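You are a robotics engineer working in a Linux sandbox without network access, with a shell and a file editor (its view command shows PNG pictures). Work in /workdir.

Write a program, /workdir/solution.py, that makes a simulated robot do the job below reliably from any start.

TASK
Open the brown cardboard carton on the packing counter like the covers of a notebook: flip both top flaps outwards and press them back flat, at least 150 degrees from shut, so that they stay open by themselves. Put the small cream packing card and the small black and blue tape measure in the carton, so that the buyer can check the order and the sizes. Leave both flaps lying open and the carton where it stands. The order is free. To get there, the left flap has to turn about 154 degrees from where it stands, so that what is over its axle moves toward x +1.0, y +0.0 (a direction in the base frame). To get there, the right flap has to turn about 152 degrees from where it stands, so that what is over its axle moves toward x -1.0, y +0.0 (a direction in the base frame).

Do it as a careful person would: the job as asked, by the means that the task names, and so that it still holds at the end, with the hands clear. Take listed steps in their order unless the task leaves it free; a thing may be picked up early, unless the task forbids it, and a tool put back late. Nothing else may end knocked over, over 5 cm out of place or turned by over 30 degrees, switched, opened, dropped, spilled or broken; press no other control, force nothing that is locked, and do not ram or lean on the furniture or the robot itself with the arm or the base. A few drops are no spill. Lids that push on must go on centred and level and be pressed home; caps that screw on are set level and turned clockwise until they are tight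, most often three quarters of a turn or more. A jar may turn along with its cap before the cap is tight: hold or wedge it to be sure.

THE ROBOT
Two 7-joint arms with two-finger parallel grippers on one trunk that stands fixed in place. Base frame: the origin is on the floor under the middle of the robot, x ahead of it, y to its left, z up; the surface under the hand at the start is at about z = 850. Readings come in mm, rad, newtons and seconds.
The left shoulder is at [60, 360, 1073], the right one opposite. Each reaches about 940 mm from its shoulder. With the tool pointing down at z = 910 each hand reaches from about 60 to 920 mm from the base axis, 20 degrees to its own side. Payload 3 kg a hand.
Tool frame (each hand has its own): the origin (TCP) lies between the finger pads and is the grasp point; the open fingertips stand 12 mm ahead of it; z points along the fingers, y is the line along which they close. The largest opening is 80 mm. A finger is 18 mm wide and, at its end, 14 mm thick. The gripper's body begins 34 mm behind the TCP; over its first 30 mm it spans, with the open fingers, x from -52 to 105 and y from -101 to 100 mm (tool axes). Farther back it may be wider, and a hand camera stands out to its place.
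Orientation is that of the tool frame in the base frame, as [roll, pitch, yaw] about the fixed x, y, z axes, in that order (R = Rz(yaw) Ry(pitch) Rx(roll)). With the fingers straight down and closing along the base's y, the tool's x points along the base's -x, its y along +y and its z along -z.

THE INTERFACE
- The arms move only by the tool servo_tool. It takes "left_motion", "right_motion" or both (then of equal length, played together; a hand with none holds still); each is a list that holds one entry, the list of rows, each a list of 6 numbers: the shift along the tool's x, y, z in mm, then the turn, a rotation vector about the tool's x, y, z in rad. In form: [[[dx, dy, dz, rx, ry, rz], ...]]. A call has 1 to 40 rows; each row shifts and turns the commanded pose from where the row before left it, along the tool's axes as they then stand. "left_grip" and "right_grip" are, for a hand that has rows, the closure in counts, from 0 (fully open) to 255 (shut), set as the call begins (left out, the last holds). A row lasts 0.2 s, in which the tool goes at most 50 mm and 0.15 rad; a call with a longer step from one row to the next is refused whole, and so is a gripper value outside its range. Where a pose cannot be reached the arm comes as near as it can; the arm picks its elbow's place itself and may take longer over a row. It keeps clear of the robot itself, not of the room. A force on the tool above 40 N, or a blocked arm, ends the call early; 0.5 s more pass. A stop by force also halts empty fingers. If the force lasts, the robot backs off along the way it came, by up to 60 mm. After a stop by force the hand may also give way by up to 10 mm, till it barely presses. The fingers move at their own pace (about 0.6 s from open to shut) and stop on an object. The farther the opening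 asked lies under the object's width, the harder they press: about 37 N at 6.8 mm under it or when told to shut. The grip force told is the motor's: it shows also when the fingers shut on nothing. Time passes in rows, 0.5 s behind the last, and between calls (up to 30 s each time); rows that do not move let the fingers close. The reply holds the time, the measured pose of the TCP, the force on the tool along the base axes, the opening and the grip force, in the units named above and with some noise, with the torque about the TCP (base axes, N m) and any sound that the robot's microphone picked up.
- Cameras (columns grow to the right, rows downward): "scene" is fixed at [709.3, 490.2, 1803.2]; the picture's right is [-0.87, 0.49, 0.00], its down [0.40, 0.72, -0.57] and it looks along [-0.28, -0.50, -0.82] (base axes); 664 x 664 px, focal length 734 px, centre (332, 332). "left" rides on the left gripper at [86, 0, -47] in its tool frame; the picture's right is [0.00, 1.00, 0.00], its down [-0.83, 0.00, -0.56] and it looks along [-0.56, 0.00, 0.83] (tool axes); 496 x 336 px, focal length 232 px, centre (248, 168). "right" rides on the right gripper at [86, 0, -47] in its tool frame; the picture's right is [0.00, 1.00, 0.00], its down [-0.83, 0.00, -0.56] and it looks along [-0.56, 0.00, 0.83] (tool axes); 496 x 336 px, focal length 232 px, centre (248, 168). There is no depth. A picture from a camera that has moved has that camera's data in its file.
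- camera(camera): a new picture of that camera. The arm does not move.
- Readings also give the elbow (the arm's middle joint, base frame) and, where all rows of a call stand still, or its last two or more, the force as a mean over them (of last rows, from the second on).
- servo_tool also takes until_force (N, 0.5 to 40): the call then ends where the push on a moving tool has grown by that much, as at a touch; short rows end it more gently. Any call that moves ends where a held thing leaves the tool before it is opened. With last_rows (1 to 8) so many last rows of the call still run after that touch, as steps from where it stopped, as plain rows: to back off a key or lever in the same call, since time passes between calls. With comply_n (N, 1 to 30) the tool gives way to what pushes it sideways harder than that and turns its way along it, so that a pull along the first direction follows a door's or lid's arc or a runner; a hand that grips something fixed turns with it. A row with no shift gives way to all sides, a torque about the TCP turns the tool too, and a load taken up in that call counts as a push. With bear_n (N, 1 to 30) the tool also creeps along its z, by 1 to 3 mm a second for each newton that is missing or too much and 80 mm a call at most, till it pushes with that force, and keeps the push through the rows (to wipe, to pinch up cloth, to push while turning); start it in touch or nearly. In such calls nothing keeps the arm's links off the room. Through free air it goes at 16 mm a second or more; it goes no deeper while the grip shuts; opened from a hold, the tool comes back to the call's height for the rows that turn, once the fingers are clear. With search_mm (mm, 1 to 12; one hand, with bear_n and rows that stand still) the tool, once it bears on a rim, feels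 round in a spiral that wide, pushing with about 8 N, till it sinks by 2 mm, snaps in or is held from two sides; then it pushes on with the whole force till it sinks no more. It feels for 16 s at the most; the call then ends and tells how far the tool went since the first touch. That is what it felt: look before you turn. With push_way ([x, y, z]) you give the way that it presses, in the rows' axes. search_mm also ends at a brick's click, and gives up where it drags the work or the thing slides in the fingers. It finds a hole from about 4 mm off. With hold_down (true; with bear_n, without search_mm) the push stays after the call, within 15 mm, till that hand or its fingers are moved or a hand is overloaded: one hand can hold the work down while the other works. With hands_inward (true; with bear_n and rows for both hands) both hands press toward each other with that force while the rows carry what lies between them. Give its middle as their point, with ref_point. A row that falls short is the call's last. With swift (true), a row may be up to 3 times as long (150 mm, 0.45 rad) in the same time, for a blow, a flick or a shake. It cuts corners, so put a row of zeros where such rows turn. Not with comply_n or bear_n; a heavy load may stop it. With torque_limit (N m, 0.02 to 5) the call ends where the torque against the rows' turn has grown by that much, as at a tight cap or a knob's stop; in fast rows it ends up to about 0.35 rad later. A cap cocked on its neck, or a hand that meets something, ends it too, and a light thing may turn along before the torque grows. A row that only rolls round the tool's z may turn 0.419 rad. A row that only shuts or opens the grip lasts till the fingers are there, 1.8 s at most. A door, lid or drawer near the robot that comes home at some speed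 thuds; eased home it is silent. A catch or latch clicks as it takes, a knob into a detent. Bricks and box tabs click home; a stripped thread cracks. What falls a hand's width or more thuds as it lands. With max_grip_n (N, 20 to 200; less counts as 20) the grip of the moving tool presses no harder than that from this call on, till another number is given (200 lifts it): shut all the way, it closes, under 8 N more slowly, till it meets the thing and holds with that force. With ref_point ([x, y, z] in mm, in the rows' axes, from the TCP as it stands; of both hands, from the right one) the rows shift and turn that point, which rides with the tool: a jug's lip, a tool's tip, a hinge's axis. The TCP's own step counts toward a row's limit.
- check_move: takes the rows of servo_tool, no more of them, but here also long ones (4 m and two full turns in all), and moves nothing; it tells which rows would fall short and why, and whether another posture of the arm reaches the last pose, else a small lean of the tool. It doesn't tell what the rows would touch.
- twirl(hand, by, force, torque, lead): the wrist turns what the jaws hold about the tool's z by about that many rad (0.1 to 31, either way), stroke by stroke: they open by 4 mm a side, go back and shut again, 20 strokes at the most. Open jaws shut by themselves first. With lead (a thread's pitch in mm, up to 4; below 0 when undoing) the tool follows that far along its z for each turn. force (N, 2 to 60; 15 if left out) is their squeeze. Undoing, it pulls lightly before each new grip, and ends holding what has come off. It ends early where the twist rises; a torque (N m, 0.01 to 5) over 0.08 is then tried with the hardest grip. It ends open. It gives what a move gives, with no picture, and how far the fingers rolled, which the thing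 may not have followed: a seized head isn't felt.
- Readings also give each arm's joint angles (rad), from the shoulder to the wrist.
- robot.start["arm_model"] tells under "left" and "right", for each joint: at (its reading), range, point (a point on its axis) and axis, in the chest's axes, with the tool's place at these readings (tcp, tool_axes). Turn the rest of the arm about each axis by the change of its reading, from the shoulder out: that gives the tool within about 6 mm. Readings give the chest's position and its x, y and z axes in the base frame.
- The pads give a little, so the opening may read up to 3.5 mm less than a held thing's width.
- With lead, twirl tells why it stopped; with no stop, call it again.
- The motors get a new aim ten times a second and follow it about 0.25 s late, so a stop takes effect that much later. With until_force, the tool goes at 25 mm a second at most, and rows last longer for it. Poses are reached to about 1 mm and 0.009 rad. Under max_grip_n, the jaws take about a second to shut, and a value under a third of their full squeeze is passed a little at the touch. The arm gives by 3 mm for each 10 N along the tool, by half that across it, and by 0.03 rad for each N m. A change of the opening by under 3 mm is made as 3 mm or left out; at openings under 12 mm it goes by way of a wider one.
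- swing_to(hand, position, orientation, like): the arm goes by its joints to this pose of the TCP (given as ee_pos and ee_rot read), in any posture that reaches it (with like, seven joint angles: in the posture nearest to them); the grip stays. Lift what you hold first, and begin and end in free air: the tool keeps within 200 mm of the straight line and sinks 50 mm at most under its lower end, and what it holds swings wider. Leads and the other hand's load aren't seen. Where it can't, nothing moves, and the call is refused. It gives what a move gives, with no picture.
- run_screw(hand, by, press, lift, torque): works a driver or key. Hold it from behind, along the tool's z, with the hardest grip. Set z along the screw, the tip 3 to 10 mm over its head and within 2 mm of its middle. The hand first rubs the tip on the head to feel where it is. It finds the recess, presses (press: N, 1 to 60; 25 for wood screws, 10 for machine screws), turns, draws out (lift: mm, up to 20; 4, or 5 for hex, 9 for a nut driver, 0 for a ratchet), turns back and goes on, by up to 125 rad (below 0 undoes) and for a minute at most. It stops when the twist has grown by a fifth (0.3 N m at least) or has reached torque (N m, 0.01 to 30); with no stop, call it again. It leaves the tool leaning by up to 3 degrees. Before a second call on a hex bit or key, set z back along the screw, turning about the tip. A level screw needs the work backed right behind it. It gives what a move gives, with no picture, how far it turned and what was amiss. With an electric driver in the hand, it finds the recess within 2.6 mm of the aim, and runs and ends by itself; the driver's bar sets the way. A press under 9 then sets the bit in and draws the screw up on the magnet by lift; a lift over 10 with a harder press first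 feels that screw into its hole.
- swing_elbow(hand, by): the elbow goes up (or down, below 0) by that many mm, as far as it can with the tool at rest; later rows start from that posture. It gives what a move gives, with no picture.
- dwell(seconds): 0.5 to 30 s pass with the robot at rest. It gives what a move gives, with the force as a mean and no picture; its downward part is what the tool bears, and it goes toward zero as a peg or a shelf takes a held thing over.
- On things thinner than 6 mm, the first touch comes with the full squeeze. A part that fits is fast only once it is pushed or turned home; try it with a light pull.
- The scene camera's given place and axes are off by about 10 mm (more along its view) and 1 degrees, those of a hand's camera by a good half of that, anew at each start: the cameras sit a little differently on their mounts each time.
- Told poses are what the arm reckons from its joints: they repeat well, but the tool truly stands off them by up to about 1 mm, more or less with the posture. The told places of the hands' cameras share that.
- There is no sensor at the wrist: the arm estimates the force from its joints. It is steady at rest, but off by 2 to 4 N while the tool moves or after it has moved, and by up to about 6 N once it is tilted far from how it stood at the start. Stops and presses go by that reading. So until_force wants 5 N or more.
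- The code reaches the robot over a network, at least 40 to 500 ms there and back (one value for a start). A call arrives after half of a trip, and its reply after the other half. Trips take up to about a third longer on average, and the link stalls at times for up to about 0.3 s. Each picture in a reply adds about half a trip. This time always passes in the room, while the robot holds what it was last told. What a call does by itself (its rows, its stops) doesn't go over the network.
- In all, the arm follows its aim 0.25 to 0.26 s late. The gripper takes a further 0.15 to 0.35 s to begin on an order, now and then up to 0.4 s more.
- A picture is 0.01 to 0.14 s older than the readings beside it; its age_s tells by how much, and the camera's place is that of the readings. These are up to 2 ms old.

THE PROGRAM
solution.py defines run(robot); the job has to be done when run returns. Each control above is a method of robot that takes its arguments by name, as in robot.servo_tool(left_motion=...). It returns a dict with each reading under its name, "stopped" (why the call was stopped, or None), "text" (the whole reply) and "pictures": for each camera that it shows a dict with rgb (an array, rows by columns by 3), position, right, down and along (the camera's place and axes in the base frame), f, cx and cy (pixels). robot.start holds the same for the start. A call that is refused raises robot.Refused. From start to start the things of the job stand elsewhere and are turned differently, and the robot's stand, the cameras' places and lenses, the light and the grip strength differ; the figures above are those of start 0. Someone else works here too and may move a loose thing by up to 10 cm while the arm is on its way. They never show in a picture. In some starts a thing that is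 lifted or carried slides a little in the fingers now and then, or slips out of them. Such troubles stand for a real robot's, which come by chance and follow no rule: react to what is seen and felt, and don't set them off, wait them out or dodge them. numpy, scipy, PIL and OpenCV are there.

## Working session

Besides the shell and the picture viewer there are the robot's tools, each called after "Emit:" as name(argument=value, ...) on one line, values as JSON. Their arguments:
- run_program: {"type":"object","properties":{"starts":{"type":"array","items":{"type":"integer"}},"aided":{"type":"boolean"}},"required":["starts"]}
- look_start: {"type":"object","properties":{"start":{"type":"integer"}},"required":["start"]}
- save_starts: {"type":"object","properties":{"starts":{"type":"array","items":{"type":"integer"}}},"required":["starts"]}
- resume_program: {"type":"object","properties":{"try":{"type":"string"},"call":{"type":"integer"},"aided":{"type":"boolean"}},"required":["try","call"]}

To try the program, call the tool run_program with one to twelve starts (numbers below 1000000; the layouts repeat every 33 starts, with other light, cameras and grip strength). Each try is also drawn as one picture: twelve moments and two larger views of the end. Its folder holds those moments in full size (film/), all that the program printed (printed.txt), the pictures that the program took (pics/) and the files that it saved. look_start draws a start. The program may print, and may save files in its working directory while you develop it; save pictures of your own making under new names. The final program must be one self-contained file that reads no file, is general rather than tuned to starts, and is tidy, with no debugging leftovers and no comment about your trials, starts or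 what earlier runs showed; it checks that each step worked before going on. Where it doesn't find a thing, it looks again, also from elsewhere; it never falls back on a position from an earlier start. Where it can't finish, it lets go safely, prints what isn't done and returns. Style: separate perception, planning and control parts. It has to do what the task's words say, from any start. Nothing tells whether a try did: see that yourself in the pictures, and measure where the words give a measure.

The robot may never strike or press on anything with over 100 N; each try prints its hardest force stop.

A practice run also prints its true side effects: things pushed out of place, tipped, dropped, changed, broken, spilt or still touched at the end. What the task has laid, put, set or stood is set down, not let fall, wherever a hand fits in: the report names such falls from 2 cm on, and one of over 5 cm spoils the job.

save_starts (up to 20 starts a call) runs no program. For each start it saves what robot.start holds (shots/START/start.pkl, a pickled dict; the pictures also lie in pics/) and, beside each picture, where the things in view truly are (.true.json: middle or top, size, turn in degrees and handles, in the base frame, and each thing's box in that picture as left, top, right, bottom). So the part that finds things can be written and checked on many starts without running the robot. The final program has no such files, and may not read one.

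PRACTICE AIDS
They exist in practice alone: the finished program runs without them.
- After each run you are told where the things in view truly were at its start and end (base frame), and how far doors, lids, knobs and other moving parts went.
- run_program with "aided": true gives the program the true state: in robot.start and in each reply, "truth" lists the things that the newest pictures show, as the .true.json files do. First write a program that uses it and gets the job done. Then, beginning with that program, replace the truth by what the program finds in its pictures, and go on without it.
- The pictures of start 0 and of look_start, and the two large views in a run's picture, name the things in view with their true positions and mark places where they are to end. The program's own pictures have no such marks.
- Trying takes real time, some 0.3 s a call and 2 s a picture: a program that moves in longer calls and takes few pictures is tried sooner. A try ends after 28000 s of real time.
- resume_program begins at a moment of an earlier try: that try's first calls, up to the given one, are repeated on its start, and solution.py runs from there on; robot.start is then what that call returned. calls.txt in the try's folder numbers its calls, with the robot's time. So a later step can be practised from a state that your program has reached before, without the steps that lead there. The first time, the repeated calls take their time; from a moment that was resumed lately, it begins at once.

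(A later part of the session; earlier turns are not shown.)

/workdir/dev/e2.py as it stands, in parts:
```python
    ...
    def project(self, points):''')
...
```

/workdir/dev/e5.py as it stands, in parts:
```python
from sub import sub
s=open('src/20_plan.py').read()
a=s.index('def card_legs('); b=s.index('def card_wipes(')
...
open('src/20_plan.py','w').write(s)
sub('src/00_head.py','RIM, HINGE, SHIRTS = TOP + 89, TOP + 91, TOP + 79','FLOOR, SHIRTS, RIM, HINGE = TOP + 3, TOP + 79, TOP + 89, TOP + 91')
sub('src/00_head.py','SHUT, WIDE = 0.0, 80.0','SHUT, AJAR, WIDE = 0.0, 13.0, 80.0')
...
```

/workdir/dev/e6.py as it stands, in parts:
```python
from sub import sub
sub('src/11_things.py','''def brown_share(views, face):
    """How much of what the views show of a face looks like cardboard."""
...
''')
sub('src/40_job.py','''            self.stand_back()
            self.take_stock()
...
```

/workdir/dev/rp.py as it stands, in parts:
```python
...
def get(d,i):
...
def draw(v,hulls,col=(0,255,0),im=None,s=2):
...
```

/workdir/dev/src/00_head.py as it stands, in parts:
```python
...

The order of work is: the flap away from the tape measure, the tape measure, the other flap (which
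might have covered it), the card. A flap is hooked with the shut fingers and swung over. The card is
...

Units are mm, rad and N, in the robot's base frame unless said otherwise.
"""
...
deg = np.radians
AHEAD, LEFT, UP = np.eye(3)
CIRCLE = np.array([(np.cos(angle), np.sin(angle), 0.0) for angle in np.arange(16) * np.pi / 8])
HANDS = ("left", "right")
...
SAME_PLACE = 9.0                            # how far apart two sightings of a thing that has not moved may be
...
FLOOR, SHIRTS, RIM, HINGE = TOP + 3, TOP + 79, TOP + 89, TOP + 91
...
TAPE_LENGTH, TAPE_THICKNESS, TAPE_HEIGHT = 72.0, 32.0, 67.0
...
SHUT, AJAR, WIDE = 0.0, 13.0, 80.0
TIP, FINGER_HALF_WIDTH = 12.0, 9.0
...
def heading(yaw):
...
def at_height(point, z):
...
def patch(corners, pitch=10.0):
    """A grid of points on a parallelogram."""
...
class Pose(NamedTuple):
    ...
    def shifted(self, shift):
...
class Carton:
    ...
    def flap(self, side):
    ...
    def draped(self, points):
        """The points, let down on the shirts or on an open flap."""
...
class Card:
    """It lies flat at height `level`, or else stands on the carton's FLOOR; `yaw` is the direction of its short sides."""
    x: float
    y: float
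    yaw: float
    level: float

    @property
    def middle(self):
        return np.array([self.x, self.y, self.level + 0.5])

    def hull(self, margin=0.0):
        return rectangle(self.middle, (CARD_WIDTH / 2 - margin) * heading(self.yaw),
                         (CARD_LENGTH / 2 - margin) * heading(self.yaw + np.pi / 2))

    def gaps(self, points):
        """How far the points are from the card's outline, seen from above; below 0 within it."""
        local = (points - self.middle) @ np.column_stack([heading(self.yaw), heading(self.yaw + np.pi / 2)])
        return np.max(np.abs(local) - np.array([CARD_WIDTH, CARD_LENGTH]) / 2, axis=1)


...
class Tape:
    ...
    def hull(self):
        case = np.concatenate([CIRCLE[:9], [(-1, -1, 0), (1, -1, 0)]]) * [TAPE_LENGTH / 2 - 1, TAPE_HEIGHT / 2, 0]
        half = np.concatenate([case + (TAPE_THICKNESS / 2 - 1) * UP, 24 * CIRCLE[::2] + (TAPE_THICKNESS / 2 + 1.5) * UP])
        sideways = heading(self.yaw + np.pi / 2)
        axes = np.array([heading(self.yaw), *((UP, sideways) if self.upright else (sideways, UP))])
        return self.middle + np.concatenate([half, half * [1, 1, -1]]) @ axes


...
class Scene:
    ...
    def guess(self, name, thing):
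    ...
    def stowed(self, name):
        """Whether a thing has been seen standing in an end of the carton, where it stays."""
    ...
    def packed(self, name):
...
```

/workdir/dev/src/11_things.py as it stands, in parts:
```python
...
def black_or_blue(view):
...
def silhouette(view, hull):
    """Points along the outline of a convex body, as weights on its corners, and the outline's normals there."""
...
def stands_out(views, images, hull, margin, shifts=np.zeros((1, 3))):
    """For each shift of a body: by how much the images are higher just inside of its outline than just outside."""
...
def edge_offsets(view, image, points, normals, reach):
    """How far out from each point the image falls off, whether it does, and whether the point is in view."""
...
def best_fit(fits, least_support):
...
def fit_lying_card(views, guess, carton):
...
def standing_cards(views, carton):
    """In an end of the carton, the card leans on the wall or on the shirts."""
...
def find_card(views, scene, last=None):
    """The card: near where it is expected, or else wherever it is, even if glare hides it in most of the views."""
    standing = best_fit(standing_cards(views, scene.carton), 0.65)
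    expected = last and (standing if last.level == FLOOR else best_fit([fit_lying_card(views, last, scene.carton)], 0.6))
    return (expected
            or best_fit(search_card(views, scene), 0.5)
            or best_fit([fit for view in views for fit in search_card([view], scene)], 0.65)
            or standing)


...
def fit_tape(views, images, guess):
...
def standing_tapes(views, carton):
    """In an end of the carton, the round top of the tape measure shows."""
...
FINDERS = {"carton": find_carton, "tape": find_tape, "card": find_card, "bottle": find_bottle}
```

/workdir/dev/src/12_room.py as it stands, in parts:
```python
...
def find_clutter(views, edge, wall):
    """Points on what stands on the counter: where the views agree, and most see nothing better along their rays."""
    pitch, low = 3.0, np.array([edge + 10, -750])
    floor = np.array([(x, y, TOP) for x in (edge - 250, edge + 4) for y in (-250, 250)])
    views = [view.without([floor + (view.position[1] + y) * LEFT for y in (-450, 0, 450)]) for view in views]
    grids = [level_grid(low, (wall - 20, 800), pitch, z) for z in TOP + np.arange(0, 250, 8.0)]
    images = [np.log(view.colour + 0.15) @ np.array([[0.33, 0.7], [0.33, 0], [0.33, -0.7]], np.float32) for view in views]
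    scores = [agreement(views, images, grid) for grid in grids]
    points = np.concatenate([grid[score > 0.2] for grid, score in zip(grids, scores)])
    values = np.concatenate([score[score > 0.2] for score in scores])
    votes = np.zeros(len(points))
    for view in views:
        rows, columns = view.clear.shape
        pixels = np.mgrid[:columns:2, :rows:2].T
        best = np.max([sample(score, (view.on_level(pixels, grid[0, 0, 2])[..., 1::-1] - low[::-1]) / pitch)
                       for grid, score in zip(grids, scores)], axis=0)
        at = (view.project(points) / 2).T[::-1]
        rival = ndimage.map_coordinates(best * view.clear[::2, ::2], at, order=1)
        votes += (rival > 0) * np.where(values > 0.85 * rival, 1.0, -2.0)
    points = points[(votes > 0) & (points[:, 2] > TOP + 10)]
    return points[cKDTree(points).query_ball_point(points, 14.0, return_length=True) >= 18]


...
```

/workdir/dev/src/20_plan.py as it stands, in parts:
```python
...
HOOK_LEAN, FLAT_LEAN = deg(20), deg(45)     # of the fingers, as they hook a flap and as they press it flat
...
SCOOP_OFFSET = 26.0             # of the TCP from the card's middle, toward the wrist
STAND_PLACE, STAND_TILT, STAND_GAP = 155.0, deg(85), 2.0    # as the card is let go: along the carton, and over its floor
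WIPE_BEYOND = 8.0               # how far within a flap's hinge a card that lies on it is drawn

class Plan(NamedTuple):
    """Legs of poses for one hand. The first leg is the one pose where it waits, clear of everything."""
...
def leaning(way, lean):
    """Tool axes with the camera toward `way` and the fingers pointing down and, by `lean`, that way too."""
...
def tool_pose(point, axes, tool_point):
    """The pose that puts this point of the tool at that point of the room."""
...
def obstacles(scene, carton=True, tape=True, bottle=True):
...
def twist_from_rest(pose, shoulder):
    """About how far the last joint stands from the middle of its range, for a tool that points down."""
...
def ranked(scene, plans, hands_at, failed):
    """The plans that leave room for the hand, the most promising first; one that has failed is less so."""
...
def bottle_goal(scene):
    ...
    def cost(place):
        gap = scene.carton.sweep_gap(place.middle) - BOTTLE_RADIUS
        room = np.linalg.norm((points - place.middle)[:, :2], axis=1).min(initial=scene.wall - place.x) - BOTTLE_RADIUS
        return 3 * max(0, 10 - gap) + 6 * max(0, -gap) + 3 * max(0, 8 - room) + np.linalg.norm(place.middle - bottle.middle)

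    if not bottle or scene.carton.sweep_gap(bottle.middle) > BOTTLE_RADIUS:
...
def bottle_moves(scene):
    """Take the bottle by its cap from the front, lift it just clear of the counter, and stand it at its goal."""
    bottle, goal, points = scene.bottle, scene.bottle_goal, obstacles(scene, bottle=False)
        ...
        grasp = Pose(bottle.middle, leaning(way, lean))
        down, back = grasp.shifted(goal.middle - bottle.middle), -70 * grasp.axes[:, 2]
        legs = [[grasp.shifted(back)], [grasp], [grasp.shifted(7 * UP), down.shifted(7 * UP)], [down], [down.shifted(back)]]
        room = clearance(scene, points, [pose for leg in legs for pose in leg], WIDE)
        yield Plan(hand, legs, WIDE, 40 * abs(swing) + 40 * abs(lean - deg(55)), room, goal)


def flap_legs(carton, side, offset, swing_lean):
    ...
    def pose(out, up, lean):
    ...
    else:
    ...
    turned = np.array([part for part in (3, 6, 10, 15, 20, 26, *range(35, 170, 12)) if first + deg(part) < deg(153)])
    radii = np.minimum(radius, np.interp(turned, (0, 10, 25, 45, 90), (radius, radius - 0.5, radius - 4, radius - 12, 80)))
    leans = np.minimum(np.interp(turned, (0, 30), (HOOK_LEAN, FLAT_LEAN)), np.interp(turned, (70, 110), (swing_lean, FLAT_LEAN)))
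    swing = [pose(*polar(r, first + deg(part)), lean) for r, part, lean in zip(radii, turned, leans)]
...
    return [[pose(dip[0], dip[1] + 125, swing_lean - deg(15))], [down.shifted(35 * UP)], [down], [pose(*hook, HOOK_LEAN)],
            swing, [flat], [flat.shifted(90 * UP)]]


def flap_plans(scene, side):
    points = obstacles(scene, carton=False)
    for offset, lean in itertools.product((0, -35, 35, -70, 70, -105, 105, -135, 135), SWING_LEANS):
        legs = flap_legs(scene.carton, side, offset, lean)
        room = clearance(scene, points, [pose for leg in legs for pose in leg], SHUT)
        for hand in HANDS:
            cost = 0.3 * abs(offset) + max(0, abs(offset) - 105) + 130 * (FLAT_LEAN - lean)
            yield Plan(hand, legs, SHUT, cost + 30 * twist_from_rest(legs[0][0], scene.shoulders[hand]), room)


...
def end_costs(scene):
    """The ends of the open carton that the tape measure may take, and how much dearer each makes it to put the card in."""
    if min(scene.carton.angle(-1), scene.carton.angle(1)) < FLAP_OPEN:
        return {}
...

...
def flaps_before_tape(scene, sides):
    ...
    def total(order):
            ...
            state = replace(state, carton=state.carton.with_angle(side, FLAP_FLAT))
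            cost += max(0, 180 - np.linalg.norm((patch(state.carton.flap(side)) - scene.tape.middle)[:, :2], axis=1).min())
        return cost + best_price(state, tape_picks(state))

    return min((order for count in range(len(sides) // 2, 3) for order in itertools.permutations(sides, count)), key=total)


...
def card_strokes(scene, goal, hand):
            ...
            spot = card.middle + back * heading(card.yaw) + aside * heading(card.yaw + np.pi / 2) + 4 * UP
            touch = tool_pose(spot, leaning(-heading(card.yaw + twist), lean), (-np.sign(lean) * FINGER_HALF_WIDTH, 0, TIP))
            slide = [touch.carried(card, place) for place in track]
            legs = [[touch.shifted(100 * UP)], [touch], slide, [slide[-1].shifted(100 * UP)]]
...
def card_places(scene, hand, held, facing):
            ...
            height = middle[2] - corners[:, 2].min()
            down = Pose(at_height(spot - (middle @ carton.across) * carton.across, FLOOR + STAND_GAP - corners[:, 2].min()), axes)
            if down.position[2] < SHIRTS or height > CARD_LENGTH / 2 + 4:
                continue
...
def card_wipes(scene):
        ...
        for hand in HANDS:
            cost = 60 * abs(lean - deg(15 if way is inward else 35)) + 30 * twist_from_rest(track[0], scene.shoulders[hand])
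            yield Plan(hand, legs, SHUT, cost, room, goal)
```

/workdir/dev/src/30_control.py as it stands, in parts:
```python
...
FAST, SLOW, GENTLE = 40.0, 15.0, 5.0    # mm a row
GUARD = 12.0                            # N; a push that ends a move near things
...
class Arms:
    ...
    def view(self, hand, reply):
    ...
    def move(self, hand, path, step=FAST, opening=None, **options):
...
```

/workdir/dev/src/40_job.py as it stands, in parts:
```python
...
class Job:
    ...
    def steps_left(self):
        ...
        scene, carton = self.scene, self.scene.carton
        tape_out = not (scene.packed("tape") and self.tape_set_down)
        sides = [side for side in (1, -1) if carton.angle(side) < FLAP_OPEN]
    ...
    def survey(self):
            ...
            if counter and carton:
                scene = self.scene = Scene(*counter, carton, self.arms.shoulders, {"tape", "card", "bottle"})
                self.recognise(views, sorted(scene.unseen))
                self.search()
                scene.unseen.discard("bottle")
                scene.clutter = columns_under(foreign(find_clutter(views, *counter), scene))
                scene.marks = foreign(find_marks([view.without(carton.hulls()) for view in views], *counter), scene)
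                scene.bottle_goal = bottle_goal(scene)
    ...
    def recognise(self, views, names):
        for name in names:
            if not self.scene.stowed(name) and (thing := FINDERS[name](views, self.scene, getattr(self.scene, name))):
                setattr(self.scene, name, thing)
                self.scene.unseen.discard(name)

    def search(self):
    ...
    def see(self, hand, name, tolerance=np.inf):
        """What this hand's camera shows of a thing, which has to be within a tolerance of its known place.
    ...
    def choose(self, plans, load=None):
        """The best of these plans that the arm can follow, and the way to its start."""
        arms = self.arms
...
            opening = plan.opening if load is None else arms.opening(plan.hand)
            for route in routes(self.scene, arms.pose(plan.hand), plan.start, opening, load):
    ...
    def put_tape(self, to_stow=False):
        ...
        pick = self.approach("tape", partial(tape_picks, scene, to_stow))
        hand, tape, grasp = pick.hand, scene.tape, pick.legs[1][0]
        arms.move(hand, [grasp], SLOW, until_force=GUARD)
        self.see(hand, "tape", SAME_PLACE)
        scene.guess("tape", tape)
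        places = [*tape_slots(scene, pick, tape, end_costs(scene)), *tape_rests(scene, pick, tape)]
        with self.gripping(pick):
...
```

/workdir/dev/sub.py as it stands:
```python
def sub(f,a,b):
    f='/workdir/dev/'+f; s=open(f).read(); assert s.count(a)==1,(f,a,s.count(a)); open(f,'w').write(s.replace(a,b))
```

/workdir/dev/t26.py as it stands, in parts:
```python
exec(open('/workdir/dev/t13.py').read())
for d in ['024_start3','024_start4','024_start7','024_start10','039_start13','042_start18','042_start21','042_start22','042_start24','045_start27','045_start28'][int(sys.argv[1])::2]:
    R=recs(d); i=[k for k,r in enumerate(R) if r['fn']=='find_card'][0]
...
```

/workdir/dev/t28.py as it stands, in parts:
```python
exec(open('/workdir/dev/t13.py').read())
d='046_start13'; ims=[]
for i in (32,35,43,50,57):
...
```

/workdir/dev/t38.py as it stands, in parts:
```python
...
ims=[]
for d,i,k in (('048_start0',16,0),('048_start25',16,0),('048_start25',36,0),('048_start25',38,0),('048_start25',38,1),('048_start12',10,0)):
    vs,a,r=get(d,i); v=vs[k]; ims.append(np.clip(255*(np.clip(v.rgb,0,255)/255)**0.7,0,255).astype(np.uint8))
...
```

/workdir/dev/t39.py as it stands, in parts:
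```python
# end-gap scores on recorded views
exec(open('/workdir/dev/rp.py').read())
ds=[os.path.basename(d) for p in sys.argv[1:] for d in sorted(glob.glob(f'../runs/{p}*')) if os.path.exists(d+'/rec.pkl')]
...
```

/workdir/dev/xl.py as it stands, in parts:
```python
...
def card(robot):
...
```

View /workdir/dev/a.png

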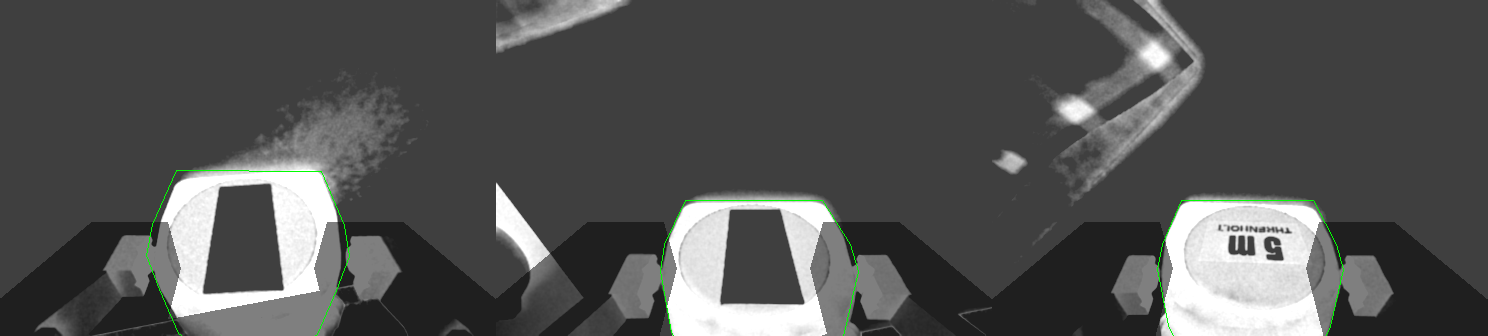

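```bash
cd /workdir/dev; cat > t40.py <<'E'
exec(open('/workdir/dev/rp.py').read())
for d,i in (('048_start12',10),('048_start0',15),('048_start25',15)):
    vs,a,r=get(d,i); sc,last=a; v=vs[0]; im=black_or_blue(v)
    t,s=fit_tape([v],[im],last); w,n=silhouette(v,t.hull()); o,f,seen=edge_offsets(v,im,w@t.hull(),n,4)
    print(len(w),seen.sum(),f.sum(),o[seen],f[seen]*1,stands_out([v],[im],t.hull(),4.0))
ims=[]
for d,i in (('046_start13',62),('045_start26',21),('047_start19',17),('045_start28',10),('045_start28',26),('047_start13',38)):
    vs,a,r=get(d,i); c=a[0].carton
    s,v,t=max(((s,v,t) for v in vs for t,s in standing_tapes([v],c)),key=lambda x:x[0])
    im=draw(v,[t.hull()],s=3); p=(v.project(t.middle)*3).astype(int); im=np.pad(im,((150,150),(150,150),(0,0)))
    ims.append(im[max(p[1],0)+30:max(p[1],0)+270,max(p[0],0)+30:max(p[0],0)+270]); print(d,s)
from PIL import Image
Image.fromarray(np.concatenate(ims,1)).save('a.png')
E
python3 t40.py
```

```text
74 29 19 [-0.4 -0.1  0.1  0.3  0.2 -3.6 -8.5 -9.1 -1.6  0.1  3.   5.4 -0.4  0.4  1.7  7.9  6.  10.3  6.9  8.5 10.1 10.8 11.1  7.7  0.4  0.   0.  -0.2 -1.1] [1 1 1 1 1 1 1 1 1 1 1 1 0 0 0 1 0 0 0 0 0 0 0 1 1 1 1 1 1] [0.4]
77 23 23 [ 0.   0.1  0.1 -1.5 -1.7 -0.  -0.   0.1 -0.1  0.1  0.2  0.1  0.1  0.  -0.   0.2  0.2 -0.3 -0.1  0.3 -1.1 -0.6  0.4] [1 1 1 1 1 1 1 1 1 1 1 1 1 1 1 1 1 1 1 1 1 1 1] [0.5]
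73 22 22 [ 6.9 -0.1  0.1 -1.  -1.3 -0.1  0.3 -0.3  4.5  0.5  0.6  4.5  0.8 -0.4  0.1  0.   0.2  0.2  0.  -1.9 -1.5 -0. ] [1 1 1 1 1 1 1 1 1 1 1 1 1 1 1 1 1 1 1 1 1 1] [0.6]
046_start13 0.9257943
045_start26 0.9551413
047_start19 0.9183034
045_start28 0.89362866
045_start28 0.8611667
047_start13 0.6468786
```

View /workdir/dev/a.png

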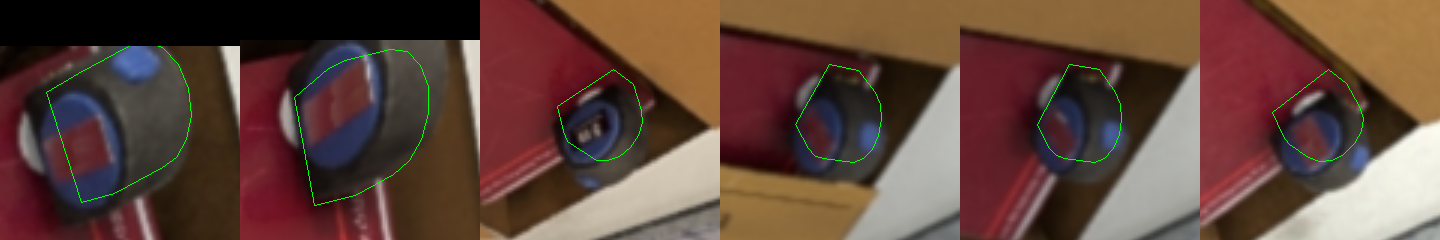

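```bash
cd /workdir/dev; cat > e1.py <<'E'
from sub import sub
p='src/40_job.py'
sub(p,'''        hand, tape, grasp = pick.hand, scene.tape, pick.legs[1][0]
        arms.move(hand, [grasp], SLOW, until_force=GUARD)
        self.see(hand, "tape", SAME_PLACE)
        scene.guess("tape", tape)
''','''        hand, grasp = pick.hand, pick.legs[1][0]
        arms.move(hand, [grasp], SLOW, until_force=GUARD)
        seen = self.see(hand, "tape", SAME_PLACE)
        tape = replace(scene.tape, x=seen.x, y=seen.y)      # the fingers will turn it square to them
        scene.guess("tape", tape)
''')
sub(p,'''tape_out = not (scene.packed("tape") and self.tape_set_down)''','''tape_out = not (scene.stowed("tape") or scene.packed("tape") and self.tape_set_down)''')
sub(p,'''        for name in names:
            if not self.scene.stowed(name) and (thing := FINDERS[name](views, self.scene, getattr(self.scene, name))):
                setattr(self.scene, name, thing)
                self.scene.unseen.discard(name)
''','''        scene = self.scene
        for name in names:
            if not scene.stowed(name) and (thing := FINDERS[name](views, scene, getattr(scene, name))):
                setattr(scene, name, thing)
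                scene.unseen.discard(name)
''')
sub(p,'''        arms = self.arms
        for plan in ranked(self.scene, plans, {hand: arms.pose(hand) for hand in HANDS}, self.failed)[:30]:
''','''        arms = self.arms
        for plan in ranked(self.scene, plans, {hand: arms.pose(hand) for hand in HANDS}, self.failed)[:30]:
''')
p='src/11_things.py'
sub(p,'''    standing = best_fit(standing_cards(views, scene.carton), 0.65)
    expected = last and (standing if last.level == FLOOR else best_fit([fit_lying_card(views, last, scene.carton)], 0.6))
    return (expected
''','''    standing = best_fit(standing_cards(views, scene.carton), 0.6)
    expected = last and last.level != FLOOR and best_fit([fit_lying_card(views, last, scene.carton)], 0.6)
    return (expected
            or last and last.level == FLOOR and standing
''')
p='src/00_head.py'
sub(p,'''    """It lies flat at height `level`, or else stands on the carton's FLOOR; `yaw` is the direction of its short sides."""''',
'''    """It lies flat at height `level`, or stands on the carton's FLOOR; `yaw` is the direction of its short sides."""''')
sub(p,'''        half = np.concatenate([case + (TAPE_THICKNESS / 2 - 1) * UP, 24 * CIRCLE[::2] + (TAPE_THICKNESS / 2 + 1.5) * UP])
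''','''        boss = 24 * CIRCLE[::2] + 2.5 * UP
        half = np.concatenate([case, boss]) + (TAPE_THICKNESS / 2 - 1) * UP
''')
s=open(p).read()
a=s.index('The order of work is'); b=s.index('Units are mm')
s=s[:a]+'''A flap is hooked with the shut fingers and swung over; if the water bottle stands in its way, that
is first stood a little aside. The tape measure and the card are stood in the two free ends of the
carton, between the shirts and the wall. If an open flap would cover the tape measure, it waits on
the shirts till that flap is open. The card is slid part way over the counter's edge and taken by
its faces. After each step the hands stand back and look, and what they see decides the next step.

'''+s[b:]
open(p,'w').write(s)
p='src/12_room.py'
sub(p,'''    images = [np.log(view.colour + 0.15) @ np.array([[0.33, 0.7], [0.33, 0], [0.33, -0.7]], np.float32) for view in views]
''','''    light_and_hue = np.array([[0.33, 0.7], [0.33, 0], [0.33, -0.7]], np.float32)
    images = [np.log(view.colour + 0.15) @ light_and_hue for view in views]
''')
p='src/20_plan.py'
sub(p,'''STAND_PLACE, STAND_TILT, STAND_GAP = 155.0, deg(85), 2.0    # as the card is let go: along the carton, and over its floor
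''','''STAND_PLACE, STAND_GAP = 155.0, 2.0     # of the card as it is let go: along the carton, and over its floor
STAND_TILT = deg(85)
''')
sub(p,'''        return 3 * max(0, 10 - gap) + 6 * max(0, -gap) + 3 * max(0, 8 - room) + np.linalg.norm(place.middle - bottle.middle)
''','''        shift = np.linalg.norm(place.middle - bottle.middle)
        return shift + 3 * max(0, 10 - gap) + 6 * max(0, -gap) + 3 * max(0, 8 - room)
''')
sub(p,'''        legs = [[grasp.shifted(back)], [grasp], [grasp.shifted(7 * UP), down.shifted(7 * UP)], [down], [down.shifted(back)]]
''','''        over = [grasp.shifted(7 * UP), down.shifted(7 * UP)]
        legs = [[grasp.shifted(back)], [grasp], over, [down], [down.shifted(back)]]
''')
sub(p,'''    radii = np.minimum(radius, np.interp(turned, (0, 10, 25, 45, 90), (radius, radius - 0.5, radius - 4, radius - 12, 80)))
    leans = np.minimum(np.interp(turned, (0, 30), (HOOK_LEAN, FLAT_LEAN)), np.interp(turned, (70, 110), (swing_lean, FLAT_LEAN)))
''','''    radii = radius - np.maximum(np.interp(turned, (0, 10, 25, 45, 90), (0, 0.5, 4, 12, radius - 80)), 0)
    leans = np.minimum(np.interp(turned, (0, 30), (HOOK_LEAN, FLAT_LEAN)),
                       np.interp(turned, (70, 110), (swing_lean, FLAT_LEAN)))
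''')
sub(p,'''    down, flat = pose(*dip, HOOK_LEAN), pose(75, 29, FLAT_LEAN)
    return [[pose(dip[0], dip[1] + 125, swing_lean - deg(15))], [down.shifted(35 * UP)], [down], [pose(*hook, HOOK_LEAN)],
            swing, [flat], [flat.shifted(90 * UP)]]
''','''    wait = pose(dip[0], dip[1] + 125, swing_lean - deg(15))
    down, flat = pose(*dip, HOOK_LEAN), pose(75, 29, FLAT_LEAN)
    return [[wait], [down.shifted(35 * UP)], [down], [pose(*hook, HOOK_LEAN)], swing, [flat], [flat.shifted(90 * UP)]]
''')
sub(p,'''    """The ends of the open carton that the tape measure may take, and how much dearer each makes it to put the card in."""''',
'''    """The ends of the open carton that the tape measure may take, and what each adds to the card's cost."""''')
sub(p,'''            cost += max(0, 180 - np.linalg.norm((patch(state.carton.flap(side)) - scene.tape.middle)[:, :2], axis=1).min())
''','''            gap = np.linalg.norm((patch(state.carton.flap(side)) - scene.tape.middle)[:, :2], axis=1).min()
            cost += max(0, 180 - gap)
''')
sub(p,'''    return min((order for count in range(len(sides) // 2, 3) for order in itertools.permutations(sides, count)), key=total)
''','''    orders = [order for count in range(len(sides) // 2, 3) for order in itertools.permutations(sides, count)]
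    return min(orders, key=total)
''')
sub(p,'''            touch = tool_pose(spot, leaning(-heading(card.yaw + twist), lean), (-np.sign(lean) * FINGER_HALF_WIDTH, 0, TIP))
''','''            lowest = (-np.sign(lean) * FINGER_HALF_WIDTH, 0, TIP)
            touch = tool_pose(spot, leaning(-heading(card.yaw + twist), lean), lowest)
''')
sub(p,'''            down = Pose(at_height(spot - (middle @ carton.across) * carton.across, FLOOR + STAND_GAP - corners[:, 2].min()), axes)
''','''            place = spot - (middle @ carton.across) * carton.across
            down = Pose(at_height(place, FLOOR + STAND_GAP - corners[:, 2].min()), axes)
''')
sub(p,'''    points = obstacles(scene, carton=False)
    for way, lean in itertools.product((inward, -inward), deg([15, 30, 45])):
        track = [tool_pose(point, leaning(way, lean), (-FINGER_HALF_WIDTH, 0, TIP))
                 for point in (carton.draped(spot) + 4 * UP, at_height(hinge, HINGE + 5), at_height(spot + shift, HINGE + 2))]
''','''    spots = (carton.draped(spot) + 4 * UP, at_height(hinge, HINGE + 5), at_height(spot + shift, HINGE + 2))
    points = obstacles(scene, carton=False)
    for way, lean in itertools.product((inward, -inward), deg([15, 30, 45])):
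        track = [tool_pose(point, leaning(way, lean), (-FINGER_HALF_WIDTH, 0, TIP)) for point in spots]
''')
sub(p,'''        for hand in HANDS:
            cost = 60 * abs(lean - deg(15 if way is inward else 35)) + 30 * twist_from_rest(track[0], scene.shoulders[hand])
            yield Plan(hand, legs, SHUT, cost, room, goal)
''','''        cost = 60 * abs(lean - deg(15 if way is inward else 35))
        for hand in HANDS:
            yield Plan(hand, legs, SHUT, cost + 30 * twist_from_rest(track[0], scene.shoulders[hand]), room, goal)
''')
E
python3 e1.py; cd ..; sh dev/mk.sh; awk 'length>120{print FILENAME":"FNR":"$0}' dev/src/*.py
```

```text
2018 solution.py
dev/src/00_head.py:216:        return patch(rectangle(self.point(0, 0, SHIRTS), SHIRTS_HALF_WIDTH * self.across, half_length * self.along), 20.0)
```

Emit:
run_program(starts=[1,6,12,15,17,29,30,31], aided=true)

```text
start 1: the program ran to its end; ended at 253 s after 141 calls; force stops 0; side effects: none; picture: runs/049_start1/film.png
truly, at the start (base frame, mm): left flap middle [599.0, 110.0, 952.0], turned to 10.8 degrees (shut 0.0, open 170.0); right flap middle [475.0, 102.0, 954.0], turned to 12.9 degrees (shut 0.0, open 170.0); packing card middle [410.0, -320.0, 850.0], turned -90.0 degrees; unsealed red-marked Brivenn t-shirt carton middle [537.0, 106.0, 895.0], turned -176.0 degrees; tape measure middle [332.0, 260.0, 883.0], turned 47.0 degrees; bagged t-shirt middle [535.0, 104.0, 917.0]; bagged t-shirt middle [536.0, 107.0, 892.0]; lid middle [800.0, 200.0, 1060.0], turned -90.0 degrees; rubber stamp middle [580.0, -230.0, 889.0], turned -90.0 degrees; water bottle middle [800.0, 200.0, 956.0], turned -90.0 degrees
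truly, at the end (base frame, mm): left flap middle [709.0, 114.0, 952.0], turned to 168.6 degrees (shut 0.0, open 170.0); right flap middle [360.0, 98.0, 954.0], turned to 166.4 degrees (shut 0.0, open 170.0); packing card middle [509.0, -61.0, 889.0], turned 3.0 degrees; unsealed red-marked Brivenn t-shirt carton middle [534.0, 106.0, 895.0], turned -177.0 degrees; tape measure middle [529.0, 268.0, 887.0], turned 3.0 degrees; rubber stamp middle [580.0, -230.0, 889.0], turned -90.0 degrees
truly, parts that move: left flap turns from 0 (shut) to 170 (open) degrees: 10.8 at the start, 10.8 to 168.6 on the way, 168.6 at the end; right flap turns from 0 (shut) to 170 (open) degrees: 12.9 at the start, -0 to 166.4 on the way, 166.4 at the end; cash box key turns from 0 (shut) to 90 (open) degrees: 0 at the start, 0 to 0 on the way, 0 at the end; cash box lid turns from 0 (shut) to 105 (open) degrees: -0 at the start, -0 to -0 on the way, -0 at the end; iron heat dial turns from 0 (shut) to 270 (open) degrees: 0 at the start, 0 to 0 on the way, 0 at the end; top packing counter drawer slides from 0 (shut) to 488 (open) mm: 0 at the start, 0 to 0 on the way, 0 at the end
Done.

start 6: the program ran to its end; ended at 415 s after 307 calls; force stops 0; side effects: packing slip is still touched; picture: runs/049_start6/film.png
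truly, at the start (base frame, mm): left flap middle [645.0, 139.0, 952.0], turned to 10.8 degrees (shut 0.0, open 170.0); right flap middle [615.0, 19.0, 954.0], turned to 12.9 degrees (shut 0.0, open 170.0); packing card middle [510.0, -370.0, 850.0], turned -90.0 degrees; unsealed red-marked Brivenn t-shirt carton middle [630.0, 79.0, 895.0], turned -104.0 degrees; tape measure middle [633.0, 372.0, 883.0], turned 65.0 degrees; rubber stamp middle [680.0, -280.0, 889.0], turned -90.0 degrees; bagged t-shirt middle [631.0, 77.0, 917.0]; bagged t-shirt middle [629.0, 79.0, 892.0]
truly, at the end (base frame, mm): left flap middle [671.0, 249.0, 956.0], turned to 164.9 degrees (shut 0.0, open 170.0); right flap middle [589.0, -91.0, 953.0], turned to 168.0 degrees (shut 0.0, open 170.0); packing card middle [522.0, -220.0, 1260.0], turned 52.0 degrees; unsealed red-marked Brivenn t-shirt carton middle [630.0, 79.0, 895.0], turned -104.0 degrees; tape measure middle [472.0, 118.0, 887.0], turned 75.0 degrees
truly, parts that move: left flap turns from 0 (shut) to 170 (open) degrees: 10.8 at the start, 3.6 to 164.9 on the way, 164.9 at the end; right flap turns from 0 (shut) to 170 (open) degrees: 12.9 at the start, 12.9 to 168 on the way, 168 at the end; cash box key turns from 0 (shut) to 90 (open) degrees: 0 at the start, 0 to 0 on the way, 0 at the end; top packing counter drawer slides from 0 (shut) to 488 (open) mm: 0 at the start, 0 to 0 on the way, 0 at the end; iron heat dial turns from 0 (shut) to 270 (open) degrees: 0 at the start, 0 to 0 on the way, 0 at the end; cash box lid turns from 0 (shut) to 105 (open) degrees: -0 at the start, -0 to -0 on the way, -0 at the end
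put the card in: the card still lies on the counter
put the card in: the card is not in sight
put the card in: the card is not in sight
put the card in: the card is not in sight
put the card in: the card is not in sight
put the card in: the card is not in sight
put the card in: the card is not in sight
put the card in: the card is not in sight
Not done: put the card in

start 12: the program ran to its end; ended at 544 s after 339 calls; force stops 0; side effects: packing slip is still touched; picture: runs/049_start12/film.png
truly, at the start (base frame, mm): left flap middle [684.0, -97.0, 952.0], turned to 10.8 degrees (shut 0.0, open 170.0); right flap middle [642.0, 20.0, 954.0], turned to 12.9 degrees (shut 0.0, open 170.0); packing card middle [560.0, -470.0, 850.0], turned -90.0 degrees; unsealed red-marked Brivenn t-shirt carton middle [663.0, -39.0, 895.0], turned 110.0 degrees; tape measure middle [706.0, 213.0, 883.0], turned 3.0 degrees; bagged t-shirt middle [660.0, -38.0, 917.0]
truly, at the end (base frame, mm): left flap middle [725.0, -202.0, 954.0], turned to 167.2 degrees (shut 0.0, open 170.0); right flap middle [603.0, 126.0, 956.0], turned to 165.3 degrees (shut 0.0, open 170.0); packing card middle [526.0, -342.0, 1261.0], turned 55.0 degrees; unsealed red-marked Brivenn t-shirt carton middle [664.0, -38.0, 895.0], turned 110.0 degrees; tape measure middle [818.0, 21.0, 887.0], turned -69.0 degrees
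truly, parts that move: left flap turns from 0 (shut) to 170 (open) degrees: 10.8 at the start, 10.8 to 167.2 on the way, 167.2 at the end; right flap turns from 0 (shut) to 170 (open) degrees: 12.9 at the start, 1 to 165.3 on the way, 165.3 at the end; top packing counter drawer slides from 0 (shut) to 488 (open) mm: 0 at the start, 0 to 0 on the way, 0 at the end; cash box key turns from 0 (shut) to 90 (open) degrees: 0 at the start, 0 to 0 on the way, 0 at the end; cash box lid turns from 0 (shut) to 105 (open) degrees: -0 at the start, -0 to -0 on the way, -0 at the end; iron heat dial turns from 0 (shut) to 270 (open) degrees: 0 at the start, 0 to 0 on the way, 0 at the end
put the tape measure in: it has slipped out of the fingers
stow the tape measure in an end of the carton: the tape is not where it was
put the card in: the card still lies on the counter
put the card in: the card is not in sight
put the card in: the card is not in sight
put the card in: the card is not in sight
put the card in: the card is not in sight
put the card in: the card is not in sight
put the card in: the card is not in sight
put the card in: the card is not in sight
Not done: put the card in

start 15: the program ran to its end; ended at 277 s after 142 calls; force stops 0; side effects: none; picture: runs/049_start15/film.png
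truly, at the start (base frame, mm): left flap middle [532.0, -50.0, 952.0], turned to 10.8 degrees (shut 0.0, open 170.0); right flap middle [408.0, -50.0, 954.0], turned to 12.9 degrees (shut 0.0, open 170.0); packing card middle [360.0, -470.0, 850.0], turned -90.0 degrees; unsealed red-marked Brivenn t-shirt carton middle [470.0, -50.0, 895.0], turned -180.0 degrees; tape measure middle [401.0, 195.0, 883.0], turned -120.0 degrees; lid middle [750.0, 50.0, 1060.0], turned -90.0 degrees; water bottle middle [750.0, 50.0, 956.0], turned -90.0 degrees; bagged t-shirt middle [468.0, -52.0, 917.0]; bagged t-shirt middle [469.0, -49.0, 892.0]; rubber stamp middle [530.0, -380.0, 889.0], turned -90.0 degrees; tumbler middle [750.0, 170.0, 896.0], turned -90.0 degrees; bagged t-shirt middle [470.0, -47.0, 867.0]; ink pad middle [710.0, -370.0, 858.0], turned -90.0 degrees; iron plug middle [835.0, 390.0, 1050.0], turned -90.0 degrees; pen pot middle [760.0, 310.0, 899.0], turned -90.0 degrees; cash box lid middle [691.0, -610.0, 913.0], turned to -0.0 degrees (shut 0.0, open 105.0)
truly, at the end (base frame, mm): left flap middle [643.0, -52.0, 952.0], turned to 169.3 degrees (shut 0.0, open 170.0); right flap middle [293.0, -48.0, 955.0], turned to 165.9 degrees (shut 0.0, open 170.0); packing card middle [460.0, 114.0, 888.0], turned 179.0 degrees; unsealed red-marked Brivenn t-shirt carton middle [468.0, -50.0, 895.0], turned 179.0 degrees; tape measure middle [464.0, -213.0, 887.0], turned 179.0 degrees; rubber stamp middle [530.0, -380.0, 889.0], turned -90.0 degrees
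truly, parts that move: left flap turns from 0 (shut) to 170 (open) degrees: 10.8 at the start, 10.8 to 169.3 on the way, 169.3 at the end; right flap turns from 0 (shut) to 170 (open) degrees: 12.9 at the start, -0 to 165.9 on the way, 165.9 at the end; cash box lid turns from 0 (shut) to 105 (open) degrees: -0 at the start, -0 to -0 on the way, -0 at the end; cash box key turns from 0 (shut) to 90 (open) degrees: 0 at the start, 0 to 0 on the way, 0 at the end; top packing counter drawer slides from 0 (shut) to 488 (open) mm: 0 at the start, 0 to 0 on the way, 0 at the end
Done.

start 17: the program ran to its end; ended at 433 s after 276 calls; force stops 0; side effects: none; picture: runs/049_start17/film.png
truly, at the start (base frame, mm): left flap middle [635.0, 102.0, 952.0], turned to 10.8 degrees (shut 0.0, open 170.0); right flap middle [591.0, -14.0, 954.0], turned to 12.9 degrees (shut 0.0, open 170.0); packing card middle [510.0, -420.0, 850.0], turned -90.0 degrees; unsealed red-marked Brivenn t-shirt carton middle [613.0, 44.0, 895.0], turned -110.0 degrees; tape measure middle [602.0, 289.0, 883.0], turned -87.0 degrees; bagged t-shirt middle [614.0, 42.0, 917.0]; bagged t-shirt middle [612.0, 43.0, 892.0]; rubber stamp middle [680.0, -330.0, 889.0], turned -90.0 degrees; bagged t-shirt middle [610.0, 45.0, 867.0]
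truly, at the end (base frame, mm): left flap middle [673.0, 208.0, 955.0], turned to 166.2 degrees (shut 0.0, open 170.0); right flap middle [555.0, -121.0, 953.0], turned to 167.7 degrees (shut 0.0, open 170.0); packing card middle [643.0, -282.0, 861.0], turned 18.0 degrees; unsealed red-marked Brivenn t-shirt carton middle [614.0, 44.0, 895.0], turned -110.0 degrees; tape measure middle [769.0, -13.0, 887.0], turned 73.0 degrees; bagged t-shirt middle [615.0, 41.0, 917.0]; lid middle [900.0, 100.0, 1060.0], turned -90.0 degrees; bagged t-shirt middle [612.0, 43.0, 892.0]; rubber stamp middle [680.0, -330.0, 889.0], turned -90.0 degrees; bagged t-shirt middle [610.0, 44.0, 867.0]; water bottle middle [900.0, 100.0, 956.0], turned -90.0 degrees
truly, parts that move: left flap turns from 0 (shut) to 170 (open) degrees: 10.8 at the start, 3.5 to 166.2 on the way, 166.2 at the end; right flap turns from 0 (shut) to 170 (open) degrees: 12.9 at the start, 12.9 to 167.7 on the way, 167.7 at the end; top packing counter drawer slides from 0 (shut) to 488 (open) mm: 0 at the start, 0 to 0 on the way, 0 at the end; iron heat dial turns from 0 (shut) to 270 (open) degrees: 0 at the start, 0 to 0 on the way, 0 at the end; cash box key turns from 0 (shut) to 90 (open) degrees: 0 at the start, 0 to 0 on the way, 0 at the end; cash box lid turns from 0 (shut) to 105 (open) degrees: -0 at the start, -0 to -0 on the way, -0 at the end
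stow the tape measure in an end of the carton: the tape is not where it was
put the card in: the card still lies on the counter
put the card in: the card is not in sight
put the card in: the card is not in sight
put the card in: the card is not in sight
Stopped: it has slipped out of the fingers
Not done: put the card in

start 29: the program ran to its end; ended at 254 s after 141 calls; force stops 0; side effects: none; picture: runs/049_start29/film.png
truly, at the start (base frame, mm): left flap middle [510.0, 8.0, 952.0], turned to 10.8 degrees (shut 0.0, open 170.0); right flap middle [387.0, 22.0, 954.0], turned to 12.9 degrees (shut 0.0, open 170.0); packing card middle [360.0, -370.0, 850.0], turned -90.0 degrees; unsealed red-marked Brivenn t-shirt carton middle [449.0, 15.0, 895.0], turned 173.0 degrees; tape measure middle [650.0, 270.0, 883.0], turned 29.0 degrees; lid middle [750.0, 150.0, 1060.0], turned -90.0 degrees; water bottle middle [750.0, 150.0, 956.0], turned -90.0 degrees; rubber stamp middle [530.0, -280.0, 889.0], turned -90.0 degrees; tumbler middle [750.0, 270.0, 896.0], turned -90.0 degrees; bagged t-shirt middle [447.0, 13.0, 917.0]; pen pot middle [760.0, 410.0, 899.0], turned -90.0 degrees; bagged t-shirt middle [448.0, 16.0, 892.0]; ink pad middle [710.0, -270.0, 858.0], turned -90.0 degrees
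truly, at the end (base frame, mm): left flap middle [623.0, -4.0, 955.0], turned to 166.1 degrees (shut 0.0, open 170.0); right flap middle [276.0, 34.0, 953.0], turned to 168.0 degrees (shut 0.0, open 170.0); packing card middle [435.0, -149.0, 888.0], turned -6.0 degrees; unsealed red-marked Brivenn t-shirt carton middle [450.0, 15.0, 895.0], turned 174.0 degrees; tape measure middle [465.0, 176.0, 887.0], turned -5.0 degrees; rubber stamp middle [530.0, -280.0, 889.0], turned -90.0 degrees
truly, parts that move: left flap turns from 0 (shut) to 170 (open) degrees: 10.8 at the start, 2 to 166.1 on the way, 166.1 at the end; right flap turns from 0 (shut) to 170 (open) degrees: 12.9 at the start, 12.9 to 168 on the way, 168 at the end; cash box key turns from 0 (shut) to 90 (open) degrees: 0 at the start, 0 to 0 on the way, 0 at the end; cash box lid turns from 0 (shut) to 105 (open) degrees: -0 at the start, -0 to -0 on the way, -0 at the end; top packing counter drawer slides from 0 (shut) to 488 (open) mm: 0 at the start, 0 to 0 on the way, 0 at the end
Done.

start 30: the program ran to its end; ended at 247 s after 138 calls; force stops 0; side effects: none; picture: runs/049_start30/film.png
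truly, at the start (base frame, mm): left flap middle [691.0, -130.0, 952.0], turned to 10.8 degrees (shut 0.0, open 170.0); right flap middle [568.0, -113.0, 954.0], turned to 12.9 degrees (shut 0.0, open 170.0); packing card middle [510.0, -470.0, 850.0], turned -90.0 degrees; unsealed red-marked Brivenn t-shirt carton middle [630.0, -122.0, 895.0], turned 172.0 degrees; tape measure middle [635.0, 201.0, 883.0], turned -99.0 degrees; bagged t-shirt middle [628.0, -124.0, 917.0]; bagged t-shirt middle [629.0, -121.0, 892.0]; lid middle [900.0, 50.0, 1060.0], turned -90.0 degrees
truly, at the end (base frame, mm): left flap middle [801.0, -146.0, 952.0], turned to 168.7 degrees (shut 0.0, open 170.0); right flap middle [455.0, -96.0, 956.0], turned to 165.3 degrees (shut 0.0, open 170.0); packing card middle [613.0, -286.0, 888.0], turned -8.0 degrees; unsealed red-marked Brivenn t-shirt carton middle [628.0, -121.0, 895.0], turned 172.0 degrees; tape measure middle [651.0, 40.0, 887.0], turned 171.0 degrees; rubber stamp middle [680.0, -380.0, 889.0], turned -90.0 degrees
truly, parts that move: left flap turns from 0 (shut) to 170 (open) degrees: 10.8 at the start, 10.8 to 168.7 on the way, 168.7 at the end; right flap turns from 0 (shut) to 170 (open) degrees: 12.9 at the start, -0 to 165.3 on the way, 165.3 at the end; cash box key turns from 0 (shut) to 90 (open) degrees: 0 at the start, 0 to 0 on the way, 0 at the end; top packing counter drawer slides from 0 (shut) to 488 (open) mm: 0 at the start, 0 to 0 on the way, 0 at the end; cash box lid turns from 0 (shut) to 105 (open) degrees: -0 at the start, -0 to -0 on the way, -0 at the end
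Done.

start 31: the program ran to its end; ended at 695 s after 416 calls; force stops 0; side effects: none; picture: runs/049_start31/film.png
truly, at the start (base frame, mm): left flap middle [539.0, 109.0, 952.0], turned to 10.8 degrees (shut 0.0, open 170.0); right flap middle [457.0, 202.0, 954.0], turned to 12.9 degrees (shut 0.0, open 170.0); packing card middle [410.0, -270.0, 850.0], turned -90.0 degrees; unsealed red-marked Brivenn t-shirt carton middle [498.0, 155.0, 895.0], turned 131.0 degrees; tape measure middle [475.0, 489.0, 883.0], turned -156.0 degrees; lid middle [800.0, 250.0, 1060.0], turned -90.0 degrees; bagged t-shirt middle [495.0, 155.0, 917.0]; rubber stamp middle [580.0, -180.0, 889.0], turned -90.0 degrees; bagged t-shirt middle [498.0, 156.0, 892.0]; iron plug middle [885.0, 590.0, 1050.0], turned -90.0 degrees; bagged t-shirt middle [501.0, 157.0, 867.0]; water bottle middle [800.0, 250.0, 956.0], turned -90.0 degrees
truly, at the end (base frame, mm): left flap middle [607.0, -29.0, 953.0], turned to 167.4 degrees (shut 0.0, open 170.0); right flap middle [422.0, 268.0, 956.0], turned to 164.4 degrees (shut 0.0, open 170.0); packing card middle [321.0, -211.0, 850.0], turned -99.0 degrees; unsealed red-marked Brivenn t-shirt carton middle [514.0, 120.0, 895.0], turned 122.0 degrees; tape measure middle [621.0, 116.0, 944.0], turned -147.0 degrees; rubber stamp middle [580.0, -180.0, 889.0], turned -90.0 degrees
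truly, parts that move: left flap turns from 0 (shut) to 170 (open) degrees: 10.8 at the start, 10.8 to 167.4 on the way, 167.4 at the end; right flap turns from 0 (shut) to 170 (open) degrees: 12.9 at the start, -0 to 164.4 on the way, 164.4 at the end; cash box key turns from 0 (shut) to 90 (open) degrees: 0 at the start, 0 to 0 on the way, 0 at the end; cash box lid turns from 0 (shut) to 105 (open) degrees: -0 at the start, -0 to -0 on the way, -0 at the end; top packing counter drawer slides from 0 (shut) to 488 (open) mm: 0 at the start, 0 to 0 on the way, 0 at the end; iron heat dial turns from 0 (shut) to 270 (open) degrees: 0 at the start, 0 to 0 on the way, 0 at the end
put the tape measure in: it has slipped out of the fingers
put the card in: there is no room for the hand, or no arm reaches
put the card in: there is no room for the hand, or no arm reaches
put the card in: there is no room for the hand, or no arm reaches
put the card in: there is no room for the hand, or no arm reaches
put the card in: there is no room for the hand, or no arm reaches
put the card in: there is no room for the hand, or no arm reaches
put the card in: there is no room for the hand, or no arm reaches
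put the card in: there is no room for the hand, or no arm reaches
Not done: put the card in
```

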